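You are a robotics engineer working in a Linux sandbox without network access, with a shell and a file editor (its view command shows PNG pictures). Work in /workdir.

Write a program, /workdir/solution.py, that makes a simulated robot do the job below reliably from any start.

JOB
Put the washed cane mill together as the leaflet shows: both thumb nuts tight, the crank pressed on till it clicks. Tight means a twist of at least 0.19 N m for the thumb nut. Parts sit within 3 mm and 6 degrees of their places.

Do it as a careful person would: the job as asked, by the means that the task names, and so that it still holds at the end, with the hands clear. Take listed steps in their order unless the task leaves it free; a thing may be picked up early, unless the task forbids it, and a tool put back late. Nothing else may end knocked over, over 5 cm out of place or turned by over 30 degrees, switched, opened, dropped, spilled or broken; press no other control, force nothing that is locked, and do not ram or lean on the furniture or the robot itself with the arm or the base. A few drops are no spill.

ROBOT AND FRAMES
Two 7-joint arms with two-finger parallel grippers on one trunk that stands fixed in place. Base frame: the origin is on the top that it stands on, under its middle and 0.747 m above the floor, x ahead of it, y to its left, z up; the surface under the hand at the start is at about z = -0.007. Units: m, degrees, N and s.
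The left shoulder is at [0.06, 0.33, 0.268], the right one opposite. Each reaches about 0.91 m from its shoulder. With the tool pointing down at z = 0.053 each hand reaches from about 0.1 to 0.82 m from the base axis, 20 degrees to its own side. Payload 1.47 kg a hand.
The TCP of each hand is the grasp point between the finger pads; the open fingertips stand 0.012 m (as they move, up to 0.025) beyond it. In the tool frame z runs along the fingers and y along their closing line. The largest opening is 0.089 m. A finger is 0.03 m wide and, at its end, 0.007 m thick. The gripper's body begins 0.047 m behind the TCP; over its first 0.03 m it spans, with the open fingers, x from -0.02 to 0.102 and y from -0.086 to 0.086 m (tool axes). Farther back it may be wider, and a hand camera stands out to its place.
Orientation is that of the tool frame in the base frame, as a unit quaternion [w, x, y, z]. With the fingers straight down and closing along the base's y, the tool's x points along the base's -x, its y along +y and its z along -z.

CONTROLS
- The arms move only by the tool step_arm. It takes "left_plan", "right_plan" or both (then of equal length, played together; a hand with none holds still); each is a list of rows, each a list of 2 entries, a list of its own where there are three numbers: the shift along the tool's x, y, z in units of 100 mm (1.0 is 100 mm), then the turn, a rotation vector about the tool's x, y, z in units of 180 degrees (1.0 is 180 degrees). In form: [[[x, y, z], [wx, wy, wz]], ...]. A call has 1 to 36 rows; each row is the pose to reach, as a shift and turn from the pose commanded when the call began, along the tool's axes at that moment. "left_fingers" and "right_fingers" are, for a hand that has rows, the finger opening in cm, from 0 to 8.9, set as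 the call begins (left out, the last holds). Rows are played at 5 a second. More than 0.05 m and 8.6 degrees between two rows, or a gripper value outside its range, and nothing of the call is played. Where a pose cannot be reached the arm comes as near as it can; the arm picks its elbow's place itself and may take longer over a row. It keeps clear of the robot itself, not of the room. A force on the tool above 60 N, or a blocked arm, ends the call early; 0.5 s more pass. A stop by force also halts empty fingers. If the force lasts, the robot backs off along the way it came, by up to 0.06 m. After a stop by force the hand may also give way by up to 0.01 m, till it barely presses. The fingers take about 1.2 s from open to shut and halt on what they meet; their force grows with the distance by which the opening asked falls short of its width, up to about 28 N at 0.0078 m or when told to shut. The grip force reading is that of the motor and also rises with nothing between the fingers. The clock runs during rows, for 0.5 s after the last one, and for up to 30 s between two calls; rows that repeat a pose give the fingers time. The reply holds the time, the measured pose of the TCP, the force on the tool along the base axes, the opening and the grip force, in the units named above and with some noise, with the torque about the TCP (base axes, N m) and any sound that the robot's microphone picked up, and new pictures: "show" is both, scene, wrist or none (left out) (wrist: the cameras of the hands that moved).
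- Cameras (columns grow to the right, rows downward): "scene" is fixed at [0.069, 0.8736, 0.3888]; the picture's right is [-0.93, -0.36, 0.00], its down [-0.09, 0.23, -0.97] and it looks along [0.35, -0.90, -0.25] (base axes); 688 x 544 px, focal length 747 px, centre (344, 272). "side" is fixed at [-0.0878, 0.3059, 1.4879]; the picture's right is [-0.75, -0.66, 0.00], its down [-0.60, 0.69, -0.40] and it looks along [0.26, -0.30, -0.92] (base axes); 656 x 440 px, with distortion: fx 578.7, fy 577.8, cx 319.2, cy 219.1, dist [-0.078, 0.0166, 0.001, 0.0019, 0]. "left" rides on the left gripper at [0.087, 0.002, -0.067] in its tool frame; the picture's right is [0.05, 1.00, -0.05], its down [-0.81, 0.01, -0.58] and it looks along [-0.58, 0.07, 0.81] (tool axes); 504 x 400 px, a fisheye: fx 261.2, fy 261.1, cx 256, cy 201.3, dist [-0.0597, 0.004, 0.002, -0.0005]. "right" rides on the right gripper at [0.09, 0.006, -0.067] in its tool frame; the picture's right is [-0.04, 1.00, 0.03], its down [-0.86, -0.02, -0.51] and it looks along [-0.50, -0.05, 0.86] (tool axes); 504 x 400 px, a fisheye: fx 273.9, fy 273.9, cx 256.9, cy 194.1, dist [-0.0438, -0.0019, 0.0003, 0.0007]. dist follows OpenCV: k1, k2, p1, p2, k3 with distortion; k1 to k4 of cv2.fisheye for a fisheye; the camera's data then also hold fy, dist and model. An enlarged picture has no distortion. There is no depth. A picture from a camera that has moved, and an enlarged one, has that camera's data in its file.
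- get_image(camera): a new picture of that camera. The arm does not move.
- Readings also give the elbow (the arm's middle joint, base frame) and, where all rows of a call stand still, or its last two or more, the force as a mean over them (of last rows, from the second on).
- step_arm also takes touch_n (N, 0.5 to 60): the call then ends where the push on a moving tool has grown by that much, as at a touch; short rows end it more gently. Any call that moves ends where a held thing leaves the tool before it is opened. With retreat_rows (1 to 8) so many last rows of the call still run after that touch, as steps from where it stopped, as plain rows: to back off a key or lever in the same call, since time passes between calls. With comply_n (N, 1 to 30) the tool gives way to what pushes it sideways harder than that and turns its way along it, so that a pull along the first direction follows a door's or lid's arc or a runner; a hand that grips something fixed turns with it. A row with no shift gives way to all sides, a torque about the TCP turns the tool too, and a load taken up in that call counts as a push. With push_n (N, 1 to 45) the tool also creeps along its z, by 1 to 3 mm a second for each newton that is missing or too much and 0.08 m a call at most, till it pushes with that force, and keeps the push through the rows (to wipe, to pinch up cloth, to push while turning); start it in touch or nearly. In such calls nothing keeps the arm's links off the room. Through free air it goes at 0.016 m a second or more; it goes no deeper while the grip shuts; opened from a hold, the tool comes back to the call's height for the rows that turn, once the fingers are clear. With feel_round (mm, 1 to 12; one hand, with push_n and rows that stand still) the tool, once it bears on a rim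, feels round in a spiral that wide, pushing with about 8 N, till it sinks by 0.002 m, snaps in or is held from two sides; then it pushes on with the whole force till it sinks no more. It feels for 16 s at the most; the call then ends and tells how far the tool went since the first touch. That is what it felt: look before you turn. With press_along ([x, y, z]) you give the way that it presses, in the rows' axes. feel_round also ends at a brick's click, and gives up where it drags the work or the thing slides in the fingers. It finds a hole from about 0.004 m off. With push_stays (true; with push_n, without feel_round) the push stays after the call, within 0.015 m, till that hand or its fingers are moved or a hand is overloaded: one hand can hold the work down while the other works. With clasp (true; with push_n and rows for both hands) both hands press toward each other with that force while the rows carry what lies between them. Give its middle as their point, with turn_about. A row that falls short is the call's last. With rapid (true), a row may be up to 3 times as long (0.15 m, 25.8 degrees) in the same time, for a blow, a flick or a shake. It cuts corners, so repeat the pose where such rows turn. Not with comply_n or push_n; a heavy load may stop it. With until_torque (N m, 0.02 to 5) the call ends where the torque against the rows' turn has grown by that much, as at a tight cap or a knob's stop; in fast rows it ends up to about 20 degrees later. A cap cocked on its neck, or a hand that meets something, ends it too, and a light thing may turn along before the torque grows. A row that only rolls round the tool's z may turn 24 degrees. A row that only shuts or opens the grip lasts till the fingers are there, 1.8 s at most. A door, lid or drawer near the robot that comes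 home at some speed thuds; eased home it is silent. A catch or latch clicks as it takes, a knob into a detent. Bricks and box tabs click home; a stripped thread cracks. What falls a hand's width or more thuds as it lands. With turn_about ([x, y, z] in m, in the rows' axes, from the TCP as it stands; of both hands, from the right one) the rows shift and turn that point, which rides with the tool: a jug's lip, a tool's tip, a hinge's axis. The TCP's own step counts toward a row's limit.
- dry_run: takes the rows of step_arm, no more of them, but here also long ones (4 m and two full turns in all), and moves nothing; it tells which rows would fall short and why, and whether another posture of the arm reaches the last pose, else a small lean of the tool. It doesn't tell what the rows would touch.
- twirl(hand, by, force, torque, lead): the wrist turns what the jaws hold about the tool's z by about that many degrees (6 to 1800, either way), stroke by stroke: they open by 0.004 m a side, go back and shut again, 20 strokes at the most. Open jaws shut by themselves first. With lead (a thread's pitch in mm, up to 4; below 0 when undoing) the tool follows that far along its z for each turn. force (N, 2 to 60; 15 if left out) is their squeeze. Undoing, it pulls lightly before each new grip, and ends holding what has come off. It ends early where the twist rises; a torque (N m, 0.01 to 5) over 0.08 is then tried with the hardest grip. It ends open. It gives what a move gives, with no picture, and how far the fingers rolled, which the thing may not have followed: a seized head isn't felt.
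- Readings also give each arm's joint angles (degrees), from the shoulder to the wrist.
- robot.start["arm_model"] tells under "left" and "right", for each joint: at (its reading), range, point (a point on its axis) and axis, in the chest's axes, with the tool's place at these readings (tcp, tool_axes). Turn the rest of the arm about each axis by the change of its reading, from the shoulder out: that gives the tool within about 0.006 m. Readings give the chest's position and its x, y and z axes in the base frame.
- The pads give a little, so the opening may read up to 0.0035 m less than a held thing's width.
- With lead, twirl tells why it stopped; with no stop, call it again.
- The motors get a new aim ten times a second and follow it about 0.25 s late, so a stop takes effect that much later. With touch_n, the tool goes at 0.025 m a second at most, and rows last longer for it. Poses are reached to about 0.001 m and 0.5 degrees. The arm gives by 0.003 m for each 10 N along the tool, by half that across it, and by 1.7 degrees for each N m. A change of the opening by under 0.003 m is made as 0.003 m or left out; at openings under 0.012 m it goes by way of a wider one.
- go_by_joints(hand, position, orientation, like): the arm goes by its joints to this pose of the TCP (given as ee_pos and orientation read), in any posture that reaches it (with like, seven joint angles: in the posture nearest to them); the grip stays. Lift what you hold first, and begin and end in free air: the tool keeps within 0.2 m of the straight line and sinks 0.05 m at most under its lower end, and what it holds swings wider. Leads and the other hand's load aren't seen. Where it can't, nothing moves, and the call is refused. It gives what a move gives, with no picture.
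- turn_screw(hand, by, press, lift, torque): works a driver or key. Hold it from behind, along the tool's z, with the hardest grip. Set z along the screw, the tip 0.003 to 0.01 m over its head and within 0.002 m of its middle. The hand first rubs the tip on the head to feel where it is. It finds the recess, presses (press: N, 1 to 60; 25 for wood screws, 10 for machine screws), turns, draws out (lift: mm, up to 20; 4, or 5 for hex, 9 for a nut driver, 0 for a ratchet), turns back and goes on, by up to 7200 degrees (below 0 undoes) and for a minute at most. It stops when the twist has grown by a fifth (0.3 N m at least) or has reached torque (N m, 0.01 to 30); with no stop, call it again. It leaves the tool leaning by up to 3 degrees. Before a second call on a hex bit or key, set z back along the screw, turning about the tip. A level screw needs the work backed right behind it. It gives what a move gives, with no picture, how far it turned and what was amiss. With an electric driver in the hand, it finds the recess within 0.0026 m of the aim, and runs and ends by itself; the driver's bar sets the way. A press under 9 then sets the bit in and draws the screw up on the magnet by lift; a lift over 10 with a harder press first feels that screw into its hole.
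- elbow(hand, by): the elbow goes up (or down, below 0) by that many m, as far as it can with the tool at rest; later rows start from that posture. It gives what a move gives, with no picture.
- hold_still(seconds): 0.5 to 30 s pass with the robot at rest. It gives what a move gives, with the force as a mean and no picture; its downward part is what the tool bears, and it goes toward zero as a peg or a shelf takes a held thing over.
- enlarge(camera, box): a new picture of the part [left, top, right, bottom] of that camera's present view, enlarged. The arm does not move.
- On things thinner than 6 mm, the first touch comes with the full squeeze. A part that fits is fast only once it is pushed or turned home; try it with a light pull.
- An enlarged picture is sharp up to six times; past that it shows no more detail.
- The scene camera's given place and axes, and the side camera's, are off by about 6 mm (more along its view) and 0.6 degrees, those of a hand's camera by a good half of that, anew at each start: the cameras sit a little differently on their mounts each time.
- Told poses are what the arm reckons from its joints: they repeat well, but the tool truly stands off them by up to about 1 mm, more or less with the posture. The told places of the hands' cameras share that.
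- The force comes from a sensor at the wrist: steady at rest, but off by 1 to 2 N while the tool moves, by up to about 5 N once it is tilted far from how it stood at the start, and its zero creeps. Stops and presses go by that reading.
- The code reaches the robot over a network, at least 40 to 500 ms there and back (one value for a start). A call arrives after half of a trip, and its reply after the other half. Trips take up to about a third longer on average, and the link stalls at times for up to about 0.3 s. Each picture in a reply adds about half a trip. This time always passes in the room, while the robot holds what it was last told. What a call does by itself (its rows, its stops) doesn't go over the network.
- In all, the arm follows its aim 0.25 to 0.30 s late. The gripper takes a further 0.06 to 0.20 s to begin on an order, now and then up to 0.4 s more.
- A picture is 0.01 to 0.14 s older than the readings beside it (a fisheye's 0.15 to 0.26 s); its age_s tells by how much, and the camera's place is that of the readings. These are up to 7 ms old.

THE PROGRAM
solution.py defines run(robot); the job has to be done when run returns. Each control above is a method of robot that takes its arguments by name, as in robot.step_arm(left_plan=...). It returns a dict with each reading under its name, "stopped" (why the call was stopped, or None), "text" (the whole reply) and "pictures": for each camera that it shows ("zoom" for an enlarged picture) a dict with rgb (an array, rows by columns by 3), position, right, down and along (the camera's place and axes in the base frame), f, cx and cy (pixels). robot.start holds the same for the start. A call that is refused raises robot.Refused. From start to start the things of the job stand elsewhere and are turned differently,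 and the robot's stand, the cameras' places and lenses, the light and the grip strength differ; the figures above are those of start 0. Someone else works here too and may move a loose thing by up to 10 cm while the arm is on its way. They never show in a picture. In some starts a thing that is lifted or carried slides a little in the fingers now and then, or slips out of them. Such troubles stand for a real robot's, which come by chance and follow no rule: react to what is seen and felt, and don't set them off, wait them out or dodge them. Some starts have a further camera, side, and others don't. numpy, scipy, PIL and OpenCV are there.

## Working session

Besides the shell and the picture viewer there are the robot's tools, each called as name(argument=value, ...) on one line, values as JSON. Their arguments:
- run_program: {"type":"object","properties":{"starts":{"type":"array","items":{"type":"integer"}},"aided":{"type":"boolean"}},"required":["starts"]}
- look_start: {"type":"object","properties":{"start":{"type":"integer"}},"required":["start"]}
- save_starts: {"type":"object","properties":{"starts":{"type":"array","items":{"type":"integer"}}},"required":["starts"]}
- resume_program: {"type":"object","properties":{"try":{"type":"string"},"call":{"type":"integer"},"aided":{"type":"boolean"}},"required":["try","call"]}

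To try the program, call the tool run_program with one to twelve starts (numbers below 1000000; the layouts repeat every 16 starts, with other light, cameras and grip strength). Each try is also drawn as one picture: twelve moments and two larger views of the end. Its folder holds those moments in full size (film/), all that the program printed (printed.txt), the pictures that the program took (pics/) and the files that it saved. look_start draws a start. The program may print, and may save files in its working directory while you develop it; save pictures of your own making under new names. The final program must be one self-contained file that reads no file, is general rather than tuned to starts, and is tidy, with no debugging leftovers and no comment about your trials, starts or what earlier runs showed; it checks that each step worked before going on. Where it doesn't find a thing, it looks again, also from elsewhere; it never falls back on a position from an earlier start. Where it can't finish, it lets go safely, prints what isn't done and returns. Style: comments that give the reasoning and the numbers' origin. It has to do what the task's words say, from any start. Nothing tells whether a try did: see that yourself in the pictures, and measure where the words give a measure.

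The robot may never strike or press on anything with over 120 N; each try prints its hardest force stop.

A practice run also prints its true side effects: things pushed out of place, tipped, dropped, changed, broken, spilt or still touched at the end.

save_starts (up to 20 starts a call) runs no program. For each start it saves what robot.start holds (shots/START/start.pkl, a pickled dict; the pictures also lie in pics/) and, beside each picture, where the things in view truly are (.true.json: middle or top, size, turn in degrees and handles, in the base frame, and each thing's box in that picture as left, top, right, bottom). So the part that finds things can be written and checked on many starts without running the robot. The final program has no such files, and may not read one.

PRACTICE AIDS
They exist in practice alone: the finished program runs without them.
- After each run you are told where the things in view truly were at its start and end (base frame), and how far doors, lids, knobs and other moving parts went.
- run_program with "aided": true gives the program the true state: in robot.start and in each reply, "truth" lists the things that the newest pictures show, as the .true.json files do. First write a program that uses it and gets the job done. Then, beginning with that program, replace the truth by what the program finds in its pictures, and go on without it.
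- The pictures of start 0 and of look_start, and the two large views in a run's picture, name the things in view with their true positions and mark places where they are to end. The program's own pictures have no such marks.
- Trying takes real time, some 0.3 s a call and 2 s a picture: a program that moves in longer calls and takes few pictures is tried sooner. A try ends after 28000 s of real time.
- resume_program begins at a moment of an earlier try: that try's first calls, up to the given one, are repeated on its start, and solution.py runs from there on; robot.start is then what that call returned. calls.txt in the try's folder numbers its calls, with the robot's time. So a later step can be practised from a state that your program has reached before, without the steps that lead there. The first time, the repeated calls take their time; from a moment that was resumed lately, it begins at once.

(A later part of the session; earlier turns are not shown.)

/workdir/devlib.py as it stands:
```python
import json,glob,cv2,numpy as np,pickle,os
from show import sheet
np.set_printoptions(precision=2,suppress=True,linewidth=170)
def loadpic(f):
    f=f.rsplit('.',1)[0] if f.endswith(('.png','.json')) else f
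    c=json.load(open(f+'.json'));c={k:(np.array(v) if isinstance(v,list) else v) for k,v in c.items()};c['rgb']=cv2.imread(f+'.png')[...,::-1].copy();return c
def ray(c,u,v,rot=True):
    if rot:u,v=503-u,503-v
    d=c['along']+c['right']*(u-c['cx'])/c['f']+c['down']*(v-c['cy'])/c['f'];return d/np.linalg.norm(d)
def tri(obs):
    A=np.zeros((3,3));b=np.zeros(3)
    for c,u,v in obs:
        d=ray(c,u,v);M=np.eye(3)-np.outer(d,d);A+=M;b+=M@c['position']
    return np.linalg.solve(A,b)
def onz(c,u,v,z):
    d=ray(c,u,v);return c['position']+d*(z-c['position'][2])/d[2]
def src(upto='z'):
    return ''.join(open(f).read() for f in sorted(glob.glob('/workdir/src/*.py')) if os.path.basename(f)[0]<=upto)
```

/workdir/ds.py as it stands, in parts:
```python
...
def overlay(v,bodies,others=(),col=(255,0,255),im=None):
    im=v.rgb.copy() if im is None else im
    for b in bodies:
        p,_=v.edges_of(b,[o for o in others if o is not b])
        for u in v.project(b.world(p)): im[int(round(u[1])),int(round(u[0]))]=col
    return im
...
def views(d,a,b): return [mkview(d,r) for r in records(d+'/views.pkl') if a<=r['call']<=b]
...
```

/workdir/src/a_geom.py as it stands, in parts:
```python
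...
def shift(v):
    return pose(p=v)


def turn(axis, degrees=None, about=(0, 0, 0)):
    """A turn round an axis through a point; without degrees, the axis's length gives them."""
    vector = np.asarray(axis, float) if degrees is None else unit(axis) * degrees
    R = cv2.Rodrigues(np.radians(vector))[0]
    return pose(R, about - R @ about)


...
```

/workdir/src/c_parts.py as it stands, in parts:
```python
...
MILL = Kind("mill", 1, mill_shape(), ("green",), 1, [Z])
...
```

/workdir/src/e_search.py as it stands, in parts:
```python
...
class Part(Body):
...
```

run_program(starts=[14,30,27,43,15,103,104,101,18,19], aided=true)

```text
start 14: the program ran to its end; ended at 1751 s after 946 calls; force stops 0; side effects: none; picture: runs/035_start14/film.png
truly, at the start (base frame, m): short-axle roller middle [0.562, -0.005, 0.058], turned -143.0 degrees; long-axle roller middle [0.429, 0.414, 0.07], turned -45.0 degrees; short-axle roller middle [0.462, 0.205, 0.058], turned -88.0 degrees; flanged bush middle [0.141, 0.149, 0.009], turned -129.0 degrees; flanged bush middle [0.275, -0.053, 0.009], turned -139.0 degrees; flanged bush middle [0.213, 0.054, 0.009], turned -6.0 degrees; flanged bush middle [0.167, 0.312, 0.011], turned -61.0 degrees; flanged bush middle [0.42, -0.281, 0.015], turned -178.0 degrees; flanged bush middle [0.195, 0.174, 0.009], turned -8.0 degrees; mill top plate middle [0.316, -0.353, 0.021], turned -84.0 degrees; feed plate middle [0.476, -0.395, 0.042], turned -83.0 degrees; juice chute middle [0.416, -0.346, 0.015], turned -46.0 degrees; tasting cup middle [0.131, -0.189, 0.015], turned -70.0 degrees; juice strainer middle [0.417, -0.566, 0.009], turned -11.0 degrees; thumb nut middle [0.23, 0.244, 0.013],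 turned 76.0 degrees; thumb nut middle [0.453, -0.128, 0.008], turned 42.0 degrees
truly, at the end (base frame, m): short-axle roller middle [0.354, -0.106, 0.099], turned -51.0 degrees; long-axle roller middle [0.346, -0.052, 0.111], turned -101.0 degrees; short-axle roller middle [0.339, 0.003, 0.099], turned -106.0 degrees; flanged bush middle [0.346, -0.052, 0.15], turned -158.0 degrees; flanged bush middle [0.339, 0.004, 0.144], turned -23.0 degrees; flanged bush middle [0.339, 0.003, 0.046], turned 33.0 degrees; flanged bush middle [0.354, -0.106, 0.144], turned -53.0 degrees; flanged bush middle [0.346, -0.051, 0.047], turned 171.0 degrees; flanged bush middle [0.354, -0.106, 0.046], turned -135.0 degrees; mill top plate middle [0.346, -0.051, 0.14], turned 97.0 degrees; feed plate middle [0.298, -0.03, 0.071], turned 97.0 degrees; juice chute middle [0.286, -0.118, 0.044], turned -83.0 degrees; tasting cup middle [0.25, -0.123, 0.019], turned 95.0 degrees; juice strainer middle [0.25, -0.122, 0.034], turned 89.0 degrees; thumb nut middle [0.36, -0.159, 0.154], turned 179.0 degrees; thumb nut middle [0.333, 0.057, 0.154], turned 171.0 degrees
Stopped: the crank has clicked, but isn't seen to stand as the leaflet shows

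start 30: the program ran to its end; ended at 2716 s after 2071 calls; force stops 0; side effects: none; picture: runs/035_start30/film.png
truly, at the start (base frame, m): short-axle roller middle [0.562, -0.005, 0.058], turned -143.0 degrees; long-axle roller middle [0.429, 0.414, 0.07], turned -45.0 degrees; short-axle roller middle [0.462, 0.205, 0.058], turned -88.0 degrees; flanged bush middle [0.141, 0.149, 0.009], turned -129.0 degrees; flanged bush middle [0.275, -0.053, 0.009], turned -139.0 degrees; flanged bush middle [0.213, 0.054, 0.009], turned -6.0 degrees; flanged bush middle [0.169, 0.312, 0.011], turned -61.0 degrees; flanged bush middle [0.42, -0.281, 0.015], turned -178.0 degrees; flanged bush middle [0.196, 0.174, 0.009], turned -8.0 degrees; mill top plate middle [0.316, -0.353, 0.021], turned -84.0 degrees; feed plate middle [0.476, -0.395, 0.042], turned -83.0 degrees; juice chute middle [0.414, -0.348, 0.015], turned -46.0 degrees; tasting cup middle [0.131, -0.189, 0.015], turned -70.0 degrees; juice strainer middle [0.417, -0.566, 0.009], turned -11.0 degrees; thumb nut middle [0.23, 0.244, 0.013], turned 76.0 degrees; thumb nut middle [0.453, -0.128, 0.008], turned 42.0 degrees
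truly, at the end (base frame, m): short-axle roller middle [0.34, 0.004, 0.099], turned -125.0 degrees; long-axle roller middle [0.346, -0.051, 0.111], turned -102.0 degrees; short-axle roller middle [0.354, -0.106, 0.099], turned -126.0 degrees; flanged bush middle [0.346, -0.051, 0.144], turned -151.0 degrees; flanged bush middle [0.339, 0.004, 0.144], turned -58.0 degrees; flanged bush middle [0.34, 0.004, 0.046], turned -13.0 degrees; flanged bush middle [0.354, -0.106, 0.144], turned -97.0 degrees; flanged bush middle [0.346, -0.051, 0.047], turned 173.0 degrees; flanged bush middle [0.354, -0.106, 0.046], turned -152.0 degrees; mill top plate middle [0.347, -0.05, 0.14], turned 97.0 degrees; feed plate middle [0.298, -0.03, 0.071], turned 97.0 degrees; juice chute middle [0.286, -0.118, 0.044], turned -83.0 degrees; tasting cup middle [0.25, -0.123, 0.019], turned 102.0 degrees; juice strainer middle [0.25, -0.122, 0.034], turned 86.0 degrees; thumb nut middle [0.36, -0.159, 0.154], turned -143.0 degrees; thumb nut middle [0.333, 0.057, 0.154], turned 149.0 degrees
Not done: crank clicked onto the long axle

start 27: the program ran to its end; ended at 1622 s after 899 calls; force stops 1, the hardest at 65 N; side effects: none; picture: runs/035_start27/film.png
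truly, at the start (base frame, m): short-axle roller middle [0.529, -0.226, 0.058], turned 112.0 degrees; long-axle roller middle [0.366, 0.244, 0.071], turned -142.0 degrees; short-axle roller middle [0.49, 0.146, 0.028], turned -94.0 degrees; flanged bush middle [0.099, 0.076, 0.01], turned -19.0 degrees; flanged bush middle [0.119, -0.238, 0.01], turned 124.0 degrees; flanged bush middle [0.447, -0.088, 0.01], turned -24.0 degrees; flanged bush middle [0.461, 0.031, 0.01], turned -155.0 degrees; flanged bush middle [0.1, 0.003, 0.01], turned 113.0 degrees; flanged bush middle [0.224, -0.042, 0.015], turned -26.0 degrees; mill top plate middle [0.227, -0.506, 0.021], turned -95.0 degrees; feed plate middle [0.357, -0.592, 0.042], turned -94.0 degrees; juice chute middle [0.396, -0.762, 0.009], turned 22.0 degrees; tasting cup middle [0.063, -0.516, 0.015], turned 145.0 degrees; juice strainer middle [0.289, -0.573, 0.015], turned -9.0 degrees; thumb nut middle [0.366, -0.189, 0.009], turned 162.0 degrees; thumb nut middle [0.438, -0.331, 0.008], turned 165.0 degrees
truly, at the end (base frame, m): short-axle roller middle [0.315, -0.161, 0.1], turned 141.0 degrees; long-axle roller middle [0.312, -0.217, 0.112], turned 172.0 degrees; short-axle roller middle [0.308, -0.274, 0.1], turned 64.0 degrees; flanged bush middle [0.099, 0.076, 0.01], turned -19.0 degrees; flanged bush middle [0.119, -0.238, 0.01], turned 124.0 degrees; flanged bush middle [0.316, -0.161, 0.047], turned 17.0 degrees; flanged bush middle [0.312, -0.217, 0.047], turned -162.0 degrees; flanged bush middle [0.1, 0.003, 0.01], turned 113.0 degrees; flanged bush middle [0.308, -0.274, 0.047], turned -34.0 degrees; mill top plate middle [0.227, -0.506, 0.021], turned -95.0 degrees; feed plate middle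 [0.268, -0.186, 0.072], turned 86.0 degrees; juice chute middle [0.521, -0.221, 0.009], turned -135.0 degrees; tasting cup middle [0.201, -0.269, 0.019], turned -58.0 degrees; juice strainer middle [0.201, -0.269, 0.035], turned 119.0 degrees; thumb nut middle [0.366, -0.189, 0.009], turned 162.0 degrees; thumb nut middle [0.438, -0.331, 0.008], turned 165.0 degrees
Not done: chute in the small slot

start 43: the program ran to its end; ended at 213 s after 149 calls; force stops 0; side effects: none; picture: runs/035_start43/film.png
truly, at the start (base frame, m): short-axle roller middle [0.529, -0.226, 0.058], turned 112.0 degrees; long-axle roller middle [0.366, 0.244, 0.071], turned -142.0 degrees; short-axle roller middle [0.52, 0.129, 0.028], turned -89.0 degrees; flanged bush middle [0.099, 0.076, 0.01], turned -19.0 degrees; flanged bush middle [0.119, -0.238, 0.01], turned 124.0 degrees; flanged bush middle [0.447, -0.088, 0.01], turned -24.0 degrees; flanged bush middle [0.461, 0.031, 0.01], turned -155.0 degrees; flanged bush middle [0.1, 0.003, 0.01], turned 113.0 degrees; flanged bush middle [0.224, -0.042, 0.015], turned -26.0 degrees; mill top plate middle [0.227, -0.506, 0.021], turned -95.0 degrees; feed plate middle [0.357, -0.592, 0.042], turned -94.0 degrees; juice chute middle [0.397, -0.763, 0.009], turned 22.0 degrees; tasting cup middle [0.063, -0.516, 0.015], turned 145.0 degrees; juice strainer middle [0.289, -0.573, 0.015], turned -9.0 degrees; thumb nut middle [0.365, -0.189, 0.009], turned 158.0 degrees; thumb nut middle [0.438, -0.331, 0.008], turned 165.0 degrees
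truly, at the end (base frame, m): short-axle roller middle [0.529, -0.226, 0.058], turned 112.0 degrees; long-axle roller middle [0.366, 0.244, 0.071], turned -142.0 degrees; short-axle roller middle [0.52, 0.129, 0.028], turned -89.0 degrees; flanged bush middle [0.099, 0.076, 0.01], turned -19.0 degrees; flanged bush middle [0.119, -0.238, 0.01], turned 124.0 degrees; flanged bush middle [0.447, -0.088, 0.01], turned -24.0 degrees; flanged bush middle [0.461, 0.031, 0.01], turned -155.0 degrees; flanged bush middle [0.1, 0.003, 0.01], turned 113.0 degrees; flanged bush middle [0.224, -0.042, 0.015], turned -26.0 degrees; mill top plate middle [0.227, -0.506, 0.021], turned -95.0 degrees; feed plate middle [0.357, -0.592, 0.042], turned -94.0 degrees; juice chute middle [0.397, -0.763, 0.009], turned 22.0 degrees; tasting cup middle [0.063, -0.516, 0.015], turned 145.0 degrees; juice strainer middle [0.289, -0.573, 0.015], turned -9.0 degrees; thumb nut middle [0.365, -0.189, 0.009], turned 158.0 degrees; thumb nut middle [0.438, -0.331, 0.008], turned 165.0 degrees
Not done: bush in the base (middle)

start 15: the program ran to its end; ended at 1511 s after 805 calls; force stops 0; side effects: none; picture: runs/035_start15/film.png
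truly, at the start (base frame, m): short-axle roller middle [0.306, 0.056, 0.057], turned -76.0 degrees; long-axle roller middle [0.091, -0.085, 0.063], turned -136.0 degrees; short-axle roller middle [0.389, -0.145, 0.051], turned -74.0 degrees; flanged bush middle [0.347, 0.279, 0.003], turned -114.0 degrees; flanged bush middle [0.192, -0.152, 0.003], turned 37.0 degrees; flanged bush middle [0.232, -0.093, 0.003], turned -76.0 degrees; flanged bush middle [0.086, 0.066, 0.003], turned 59.0 degrees; flanged bush middle [0.086, 0.0, 0.003], turned -5.0 degrees; flanged bush middle [0.507, -0.166, 0.003], turned 175.0 degrees; mill top plate middle [0.25, -0.494, 0.015], turned -103.0 degrees; feed plate middle [0.387, -0.555, 0.035], turned -83.0 degrees; juice chute middle [0.38, -0.636, 0.013], turned 12.0 degrees; tasting cup middle [0.411, -0.245, 0.009], turned -127.0 degrees; juice strainer middle [0.469, -0.351, 0.002], turned -154.0 degrees; thumb nut middle [0.313, -0.489, 0.007], turned 82.0 degrees; thumb nut middle [0.223, -0.713, 0.001], turned -71.0 degrees
truly, at the end (base frame, m): short-axle roller middle [0.325, -0.262, 0.092], turned -113.0 degrees; long-axle roller middle [0.325, -0.207, 0.104], turned 179.0 degrees; short-axle roller middle [0.325, -0.151, 0.092], turned -63.0 degrees; flanged bush middle [0.326, -0.151, 0.04], turned -129.0 degrees; flanged bush middle [0.325, -0.207, 0.138], turned 41.0 degrees; flanged bush middle [0.324, -0.262, 0.04], turned -61.0 degrees; flanged bush middle [0.325, -0.151, 0.138], turned 17.0 degrees; flanged bush middle [0.324, -0.262, 0.138], turned 21.0 degrees; flanged bush middle [0.325, -0.207, 0.04], turned 167.0 degrees; mill top plate middle [0.325, -0.207, 0.134], turned 89.0 degrees; feed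 plate middle [0.28, -0.179, 0.064], turned 89.0 degrees; juice chute middle [0.255, -0.264, 0.038], turned -91.0 degrees; tasting cup middle [0.219, -0.263, 0.013], turned -66.0 degrees; juice strainer middle [0.219, -0.264, 0.028], turned 98.0 degrees; thumb nut middle [0.326, -0.097, 0.147], turned 119.0 degrees; thumb nut middle [0.323, -0.316, 0.147], turned 5.0 degrees

start 103: the program ran to its end; ended at 3186 s after 3220 calls; force stops 0; side effects: none; picture: runs/035_start103/film.png
truly, at the start (base frame, m): short-axle roller middle [0.427, 0.397, 0.054], turned 168.0 degrees; long-axle roller middle [0.196, 0.067, 0.065], turned 28.0 degrees; short-axle roller middle [0.081, 0.448, 0.054], turned 19.0 degrees; flanged bush middle [0.107, 0.202, 0.008], turned -47.0 degrees; flanged bush middle [0.483, 0.215, 0.008], turned -133.0 degrees; flanged bush middle [0.353, 0.094, 0.008], turned -144.0 degrees; flanged bush middle [0.5, 0.119, 0.008], turned 164.0 degrees; flanged bush middle [0.208, 0.14, 0.008], turned 4.0 degrees; flanged bush middle [0.289, 0.235, 0.013], turned 102.0 degrees; mill top plate middle [0.192, -0.287, 0.019], turned -99.0 degrees; feed plate middle [0.311, -0.358, 0.038], turned -97.0 degrees; juice chute middle [0.269, -0.31, 0.013], turned 69.0 degrees; tasting cup middle [0.315, -0.23, 0.019], turned 160.0 degrees; juice strainer middle [0.379, -0.38, 0.01], turned -150.0 degrees; thumb nut middle [0.174, -0.126, 0.006], turned 65.0 degrees; thumb nut middle [0.117, 0.021, 0.006], turned -19.0 degrees
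truly, at the end (base frame, m): short-axle roller middle [0.289, 0.053, 0.093], turned 95.0 degrees; long-axle roller middle [0.283, 0.001, 0.104], turned 34.0 degrees; short-axle roller middle [0.468, -0.038, 0.034], turned -139.0 degrees; flanged bush middle [0.107, 0.202, 0.008], turned -47.0 degrees; flanged bush middle [0.283, 0.001, 0.043], turned -140.0 degrees; flanged bush middle [0.34, 0.08, 0.008], turned -155.0 degrees; flanged bush middle [0.289, 0.054, 0.043], turned 129.0 degrees; flanged bush middle [0.208, 0.14, 0.008], turned 4.0 degrees; flanged bush middle [0.276, -0.051, 0.043], turned 141.0 degrees; mill top plate middle [0.192, -0.287, 0.019], turned -99.0 degrees; feed plate middle [0.311, -0.358, 0.038], turned -97.0 degrees; juice chute middle [0.269, -0.31, 0.013], turned 69.0 degrees; tasting cup middle [0.315, -0.23, 0.019], turned 160.0 degrees; juice strainer middle [0.379, -0.38, 0.01], turned -150.0 degrees; thumb nut middle [0.174, -0.126, 0.006], turned 65.0 degrees; thumb nut middle [0.117, 0.021, 0.006], turned -19.0 degrees
Not done: short-axle roller in its bush (right)

start 104: the program ran to its end; ended at 1962 s after 920 calls; force stops 0; side effects: none; picture: runs/035_start104/film.png
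truly, at the start (base frame, m): short-axle roller middle [0.483, 0.014, 0.055], turned 46.0 degrees; long-axle roller middle [0.16, -0.072, 0.068], turned -90.0 degrees; short-axle roller middle [0.493, 0.315, 0.055], turned 85.0 degrees; flanged bush middle [0.279, 0.421, 0.007], turned -149.0 degrees; flanged bush middle [0.26, 0.115, 0.013], turned -95.0 degrees; flanged bush middle [0.527, -0.108, 0.007], turned -129.0 degrees; flanged bush middle [0.094, 0.115, 0.007], turned -69.0 degrees; flanged bush middle [0.235, -0.005, 0.007], turned -173.0 degrees; flanged bush middle [0.27, 0.338, 0.013], turned -136.0 degrees; mill top plate middle [0.282, -0.389, 0.019], turned -102.0 degrees; feed plate middle [0.414, -0.408, 0.039], turned -75.0 degrees; juice chute middle [0.507, -0.207, 0.007], turned 130.0 degrees; tasting cup middle [0.169, -0.352, 0.013], turned 49.0 degrees; juice strainer middle [0.365, -0.442, 0.012], turned -7.0 degrees; thumb nut middle [0.462, -0.105, 0.005], turned -41.0 degrees; thumb nut middle [0.419, -0.563, 0.005], turned 93.0 degrees
truly, at the end (base frame, m): short-axle roller middle [0.342, -0.119, 0.096], turned 30.0 degrees; long-axle roller middle [0.341, -0.063, 0.109], turned -116.0 degrees; short-axle roller middle [0.339, -0.008, 0.096], turned 56.0 degrees; flanged bush middle [0.338, -0.007, 0.142], turned 128.0 degrees; flanged bush middle [0.342, -0.118, 0.044], turned -107.0 degrees; flanged bush middle [0.34, -0.063, 0.044], turned -66.0 degrees; flanged bush middle [0.341, -0.064, 0.142], turned -72.0 degrees; flanged bush middle [0.338, -0.008, 0.044], turned -157.0 degrees; flanged bush middle [0.342, -0.118, 0.142], turned -160.0 degrees; mill top plate middle [0.34, -0.063, 0.138], turned 92.0 degrees;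 feed plate middle [0.294, -0.037, 0.069], turned 92.0 degrees; juice chute middle [0.274, -0.124, 0.042], turned -88.0 degrees; tasting cup middle [0.238, -0.125, 0.017], turned -169.0 degrees; juice strainer middle [0.238, -0.125, 0.032], turned 159.0 degrees; thumb nut middle [0.336, 0.046, 0.152], turned -34.0 degrees; thumb nut middle [0.344, -0.172, 0.152], turned 21.0 degrees

start 101: the program ran to its end; ended at 2274 s after 1247 calls; force stops 0; side effects: none; picture: runs/035_start101/film.png
truly, at the start (base frame, m): short-axle roller middle [0.487, -0.039, 0.049], turned 24.0 degrees; long-axle roller middle [0.111, 0.202, 0.062], turned 25.0 degrees; short-axle roller middle [0.461, 0.068, 0.049], turned 90.0 degrees; flanged bush middle [0.578, 0.008, 0.0], turned 73.0 degrees; flanged bush middle [0.35, 0.18, 0.006], turned -63.0 degrees; flanged bush middle [0.509, 0.291, 0.004], turned 73.0 degrees; flanged bush middle [0.535, 0.365, 0.0], turned -76.0 degrees; flanged bush middle [0.448, 0.368, 0.0], turned -162.0 degrees; flanged bush middle [0.185, 0.008, 0.0], turned 96.0 degrees; mill top plate middle [0.242, -0.338, 0.012], turned -96.0 degrees; feed plate middle [0.361, -0.427, 0.033], turned -100.0 degrees; juice chute middle [0.363, -0.611, 0.0], turned 154.0 degrees; tasting cup middle [0.108, -0.114, 0.006], turned 51.0 degrees; juice strainer middle [0.2, -0.536, 0.0], turned -62.0 degrees; thumb nut middle [0.046, -0.184, -0.002], turned 147.0 degrees; thumb nut middle [0.322, -0.379, 0.004], turned 153.0 degrees
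truly, at the end (base frame, m): short-axle roller middle [0.348, -0.004, 0.091], turned 39.0 degrees; long-axle roller middle [0.339, -0.06, 0.104], turned 29.0 degrees; short-axle roller middle [0.33, -0.115, 0.091], turned 91.0 degrees; flanged bush middle [0.348, -0.004, 0.038], turned 112.0 degrees; flanged bush middle [0.329, -0.115, 0.038], turned -120.0 degrees; flanged bush middle [0.329, -0.115, 0.137], turned 97.0 degrees; flanged bush middle [0.339, -0.059, 0.038], turned -70.0 degrees; flanged bush middle [0.348, -0.004, 0.137], turned 97.0 degrees; flanged bush middle [0.34, -0.06, 0.137], turned 95.0 degrees; mill top plate middle [0.339, -0.059, 0.133], turned -100.0 degrees; feed plate middle [0.298, -0.024, 0.063], turned 80.0 degrees; juice chute middle [0.26, -0.106, 0.036], turned -100.0 degrees; tasting cup middle [0.223, -0.101, 0.01], turned 59.0 degrees; juice strainer middle [0.223, -0.1, 0.026], turned -96.0 degrees; thumb nut middle [0.32, -0.169, 0.147], turned -115.0 degrees; thumb nut middle [0.357, 0.05, 0.147], turned 58.0 degrees

start 18: the program ran to its end; ended at 1662 s after 917 calls; force stops 0; side effects: none; picture: runs/035_start18/film.png
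truly, at the start (base frame, m): short-axle roller middle [0.458, 0.131, 0.054], turned 17.0 degrees; long-axle roller middle [0.145, 0.492, 0.066], turned 164.0 degrees; short-axle roller middle [0.424, 0.651, 0.025], turned -169.0 degrees; flanged bush middle [0.53, 0.291, 0.007], turned 176.0 degrees; flanged bush middle [0.571, 0.348, 0.007], turned 29.0 degrees; flanged bush middle [0.321, 0.394, 0.013], turned -143.0 degrees; flanged bush middle [0.452, 0.28, 0.007], turned 107.0 degrees; flanged bush middle [0.493, 0.345, 0.007], turned 115.0 degrees; flanged bush middle [0.195, 0.17, 0.007], turned -81.0 degrees; mill top plate middle [0.273, -0.123, 0.018], turned -85.0 degrees; feed plate middle [0.377, -0.21, 0.038], turned -76.0 degrees; juice chute middle [0.184, -0.107, 0.006], turned 123.0 degrees; tasting cup middle [0.459, -0.39, 0.013], turned 72.0 degrees; juice strainer middle [0.347, -0.366, 0.006], turned -2.0 degrees; thumb nut middle [0.383, 0.044, 0.006], turned 166.0 degrees; thumb nut middle [0.431, 0.205, 0.005], turned 84.0 degrees
truly, at the end (base frame, m): short-axle roller middle [0.34, 0.215, 0.094], turned 7.0 degrees; long-axle roller middle [0.337, 0.161, 0.106], turned 75.0 degrees; short-axle roller middle [0.334, 0.106, 0.094], turned -147.0 degrees; flanged bush middle [0.337, 0.161, 0.043], turned 142.0 degrees; flanged bush middle [0.334, 0.106, 0.139], turned -139.0 degrees; flanged bush middle [0.337, 0.161, 0.139], turned -167.0 degrees; flanged bush middle [0.334, 0.106, 0.043], turned 58.0 degrees; flanged bush middle [0.34, 0.215, 0.043], turned -159.0 degrees; flanged bush middle [0.34, 0.215, 0.139], turned -75.0 degrees; mill top plate middle [0.337, 0.16, 0.135], turned -93.0 degrees; feed plate middle [0.295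, 0.191, 0.067], turned -93.0 degrees; juice chute middle [0.267, 0.107, 0.041], turned -93.0 degrees; tasting cup middle [0.231, 0.11, 0.016], turned -109.0 degrees; juice strainer middle [0.231, 0.11, 0.031], turned 145.0 degrees; thumb nut middle [0.331, 0.054, 0.148], turned -23.0 degrees; thumb nut middle [0.343, 0.268, 0.148], turned -20.0 degrees

start 19: the program ran to its end; ended at 1664 s after 856 calls; force stops 0; side effects: none; picture: runs/035_start19/film.png
truly, at the start (base frame, m): short-axle roller middle [0.547, 0.215, 0.052], turned -10.0 degrees; long-axle roller middle [0.239, 0.037, 0.067], turned 90.0 degrees; short-axle roller middle [0.447, 0.437, 0.052], turned -29.0 degrees; flanged bush middle [0.164, 0.49, 0.005], turned -30.0 degrees; flanged bush middle [0.525, 0.328, 0.005], turned -123.0 degrees; flanged bush middle [0.266, 0.11, 0.005], turned 33.0 degrees; flanged bush middle [0.359, 0.564, 0.005], turned 12.0 degrees; flanged bush middle [0.24, 0.221, 0.005], turned -148.0 degrees; flanged bush middle [0.169, 0.411, 0.005], turned 164.0 degrees; mill top plate middle [0.286, -0.186, 0.016], turned -85.0 degrees; feed plate middle [0.421, -0.27, 0.036], turned -92.0 degrees; juice chute middle [0.449, 0.04, 0.005], turned -139.0 degrees; tasting cup middle [0.531, 0.111, 0.011], turned 140.0 degrees; juice strainer middle [0.356, -0.295, 0.01], turned -104.0 degrees; thumb nut middle [0.108, -0.148, 0.003], turned 172.0 degrees; thumb nut middle [0.484, -0.146, 0.003], turned -8.0 degrees
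truly, at the end (base frame, m): short-axle roller middle [0.342, 0.152, 0.091], turned -45.0 degrees; long-axle roller middle [0.34, 0.098, 0.103], turned 104.0 degrees; short-axle roller middle [0.338, 0.044, 0.091], turned -96.0 degrees; flanged bush middle [0.342, 0.152, 0.135], turned -63.0 degrees; flanged bush middle [0.34, 0.098, 0.041], turned -156.0 degrees; flanged bush middle [0.34, 0.098, 0.135], turned 140.0 degrees; flanged bush middle [0.342, 0.152, 0.041], turned -63.0 degrees; flanged bush middle [0.338, 0.044, 0.041], turned 174.0 degrees; flanged bush middle [0.338, 0.044, 0.135], turned 106.0 degrees; mill top plate middle [0.339, 0.098, 0.132], turned -92.0 degrees; feed plate middle [0.297, 0.126, 0.064], turned 88.0 degrees; juice chute middle [0.271, 0.044, 0.039], turned -92.0 degrees; tasting cup middle [0.236, 0.046, 0.014], turned 22.0 degrees; juice strainer middle [0.236, 0.046, 0.029], turned 44.0 degrees; thumb nut middle [0.336, -0.008, 0.145], turned 30.0 degrees; thumb nut middle [0.344, 0.203, 0.145], turned -104.0 degrees
```

```bash
cd /workdir; grep -v "home\|via" runs/035_start43/log.txt | cut -c1-210 | head -14; echo; grep "TROUBLE\|== carry" runs/035_start27/log.txt | tail -32 | cut -c1-175 | head -24
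```

```text
[11s c6 cpu2] mill 0.0 0.79 1206 [ 307.1  -207.43   24.28] -94.19
[71s c50 cpu4] calib [0.82 0.39 0.43 0.43 0.41 0.81 0.79 0.35 0.82 0.25 0.12 0.33 0.12 0.21]
[71s c50 cpu4] TROUBLE the mill's base doesn't show clearly enough
[81s c55 cpu4] mill 0.0 0.72 1206 [ 307.37 -207.76   24.51] -94.22
[139s c99 cpu6] calib [0.83 0.38 0.45 0.41 0.44 0.79 0.8  0.4  0.82 0.27 0.11 0.34 0.12 0.29]
[139s c99 cpu6] TROUBLE the mill's base doesn't show clearly enough
[149s c104 cpu7] mill 0.0 0.75 1205 [ 306.91 -207.72   24.23] -94.21
[207s c148 cpu9] calib [0.82 0.4  0.43 0.63 0.41 0.81 0.8  0.38 0.83 0.25 0.1  0.33 0.13 0.24]
[207s c148 cpu9] TROUBLE the mill's base doesn't show clearly enough
[213s c149 cpu9] END

[610s c350 cpu56] == carry short-axle roller in its bush (right) | short-axle roller [509.18 338.64  27.73] left cost 12.94 w 11.3 lean 26.3 60.0 [ 0.54  0.   -0.  ]
[657s c370 cpu59] == carry short-axle roller in its bush (right) | short-axle roller [539.88  -0.1   58.  ] right cost 4.51 w 11.3 lean 0.24 0.07 final
[711s c399 cpu62] == carry feed plate in the wide slot | feed plate [ 356.6  -592.75   42.37] right cost 5.87 w 47.1 lean 0.0 0.07 final
[779s c440 cpu65] == carry cup in its seat | cup [  61.96 -516.91   15.33] right cost 8.73 w 49.3 lean 30.0 30.07 final
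[847s c475 cpu69] == carry strainer on the cup | strainer [ 288.67 -573.3    15.64] right cost 10.35 w 52.0 lean 30.0 30.07 final
[913s c511 cpu75] == carry chute in the small slot | chute [ 396.62 -762.08    9.76] right cost 13.68 w 26.4 lean 2.28 2.54 [ 0.52 -0.24 -0.  ]
[959s c532 cpu78] == carry chute in the small slot | chute [ 520.56 -219.62    9.23] left cost 9.24 w 26.4 lean 17.64 0.07 final
[997s c551 cpu78] TROUBLE the arm fell short of its aim
[1017s c561 cpu80] == carry chute in the small slot | chute [ 520.47 -220.38    9.18] left cost 9.15 w 26.4 lean 17.49 0.07 final
[1047s c579 cpu80] TROUBLE the arm fell short of its aim
[1067s c589 cpu83] == carry chute in the small slot | chute [ 520.7  -220.49    9.16] left cost 9.16 w 26.4 lean 17.53 0.07 final
[1097s c607 cpu83] TROUBLE the arm fell short of its aim
[1117s c617 cpu85] == carry chute in the small slot | chute [ 520.5  -220.77    9.17] left cost 9.16 w 26.4 lean 17.63 0.07 final
[1147s c635 cpu85] TROUBLE the arm fell short of its aim
[1167s c645 cpu88] == carry chute in the small slot | chute [ 520.24 -220.41    9.15] left cost 9.18 w 26.4 lean 17.58 0.07 final
[1197s c663 cpu88] TROUBLE the arm fell short of its aim
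[1217s c673 cpu90] == carry chute in the small slot | chute [ 520.55 -220.63    9.16] left cost 9.17 w 26.4 lean 17.49 0.07 final
[1247s c691 cpu91] TROUBLE the arm fell short of its aim
[1267s c701 cpu93] == carry chute in the small slot | chute [ 520.19 -220.04    9.21] left cost 9.14 w 26.4 lean 17.35 0.07 final
[1297s c719 cpu93] TROUBLE the arm fell short of its aim
[1317s c729 cpu95] == carry chute in the small slot | chute [ 520.27 -220.12    9.24] left cost 9.16 w 26.4 lean 17.76 0.07 final
[1347s c747 cpu96] TROUBLE the arm fell short of its aim
[1367s c757 cpu98] == carry chute in the small slot | chute [ 520.46 -220.57    9.19] left cost 9.18 w 26.4 lean 17.65 0.07 final
[1397s c775 cpu98] TROUBLE the arm fell short of its aim
```

```bash
cd /workdir && export OPENBLAS_NUM_THREADS=1 && grep "^55[01] " runs/035_start27/replies.txt | sed 's/| right_ee.*right_joint/| right_joint/' | cut -c1-700; grep -n "stopped\|force on" runs/035_start27/replies.txt | grep -v "touch_n\|twirl" | sed 's/| right_ee.*chest axes[^|]*//' | cut -c1-600 | head -3; cat > t_43.py <<'E'
from ds import *
d='runs/035_start43';V=views(d,5,50)
m=Part(MILL,shift((0.3071,-0.2074,0.0243))@turn(Z,-94.19),1)
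ims=[cv2.resize(overlay(v,[m]),(300,300),interpolation=cv2.INTER_AREA) for v in V[:16]]
cv2.imwrite('v/a.png',np.vstack([np.hstack(ims[1:6]),np.hstack(ims[9:14])])[...,::-1])
E
python3 t_43.py; grep -h "] mill\|] calib" runs/035_start{27,15,14}/log.txt runs/033_start5/log.txt | cut -c1-120
```

```text
550 left step_arm {} -> t: 996.1 | left_ee_pos: [0.2471, -0.2729, 0.2537] | left_orientation: [0.001, 0.999, -0.034, 0.003] | left_ft_force: [0.2, 0.6, -1.0] | left_torque: [-0.09, 0.05, -0.01] | left_gripper_width: 0.0275 | left_gripper_force: 27.7 | left_joint angles: [75.0, 33.0, -3.3, 67.3, 1.6, 79.6, 68.1] | left_elbow: [0.1159, 0.1341, 0.4851] | right_joint angles: [-66.5, -10.4, -2.9, 103.4, -0.5, 87.3, 0.5] | right_elbow: [0.057, -0.3302, 0.5661] | left joints allow a turn about the tool's z of: [50.0, -70.0] | chest position: [0.0, -0.0, 0.2682] | chest axes: [[1.0, 0.0, 0.0], [0.0, 1.0, 0.0], [0.0, 0.0, 1.0]] | stops so far: 1, the hardest at 65 N
551 left step_arm {} -> t: 997.2 | left_ee_pos: [0.2471, -0.2728, 0.2536] | left_orientation: [0.001, 0.999, -0.033, 0.003] | left_ft_force: [0.2, 0.3, -1.2] | left_torque: [-0.05, 0.05, -0.01] | left_gripper_width: 0.0275 | left_gripper_force: 27.9 | left_joint angles: [75.0, 33.0, -3.3, 67.3, 1.6, 79.5, 68.1] | left_elbow: [0.1159, 0.1341, 0.4851] | left hand out of reach, approached as far as the arm can: row 1 (row 1: the arm would meet the other arm; short by 0.011 m and 0.0 degrees) | right_joint angles: [-66.5, -10.4, -2.9, 103.4, -0.5, 87.3, 0.5] | right_elbow: [0.057, -0.3302, 0.5661] | left joints allow a turn about the tool's z of: [50.0, -70.0] | chest position: [0.0, -0.0, 0.268
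184:306 left step_arm {} -> t: 534.7 | left_ee_pos: [0.5898, 0.3211, 0.1109] | left_orientation: [0.008, 0.979, 0.002, -0.205] | left_ft_force: [0.9, 0.2, -2.5] | left_torque: [-0.01, -0.03, 0.02] | left_gripper_width: 0.0119 | left_gripper_force: 28.4 | left_joint angles: [0.9, 38.1, -0.6, 80.9, 1.5, 84.6, 0.0] | left_elbow: [0.282, 0.3269, 0.4661] | stops so far: 1, the hardest at 65 N | stopped in row 18 (left hand): the force on the tool passed its limit at 65 N (the readings are from after the stop); the commanded pose is now the measured one
[12s c6 cpu1] mill 0.0 0.72 1197 [ 309.71 -208.93   24.91] -93.77
[84s c50 cpu3] calib [0.81 0.46 0.42 0.69 0.41 0.78 0.78 0.8  0.82 0.75 0.59 0.76 0.16 0.75]
[84s c50 cpu4] calib [0.81 0.71 0.76 0.73 0.74 0.78 0.78 0.8  0.83 0.75 0.73 0.77 0.68 0.74]
[11s c6 cpu1] mill 0.0 0.76 1209 [ 325.28 -203.3    11.07] -90.91
[60s c49 cpu3] calib [0.79 0.72 0.51 0.34 0.71 0.41 0.77 0.42 0.8  0.72 0.7  0.74 0.44 0.78]
[60s c49 cpu4] calib [0.79 0.72 0.7  0.68 0.71 0.74 0.77 0.8  0.79 0.72 0.7  0.75 0.68 0.78]
[11s c6 cpu2] mill 0.0 0.71 1081 [346.91 -50.34  21.58] -82.84
[66s c50 cpu4] calib [0.73 0.67 0.39 0.4  0.67 0.33 0.38 0.79 0.71 0.29 0.73 0.74 0.3  0.74]
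[66s c50 cpu4] calib [0.73 0.66 0.7  0.61 0.67 0.68 0.67 0.79 0.72 0.68 0.73 0.74 0.73 0.74]
[12s c6 cpu2] mill 0.0 0.81 1079 [339.1  -59.55  13.43] -100.15
[72s c50 cpu4] calib [0.85 0.8  0.36 0.81 0.8  0.71 0.78 0.81 0.79 0.39 0.36 0.77 0.33 0.77]
[72s c50 cpu5] calib [0.85 0.8  0.79 0.81 0.79 0.7  0.77 0.8  0.78 0.81 0.77 0.78 0.76 0.77]
```

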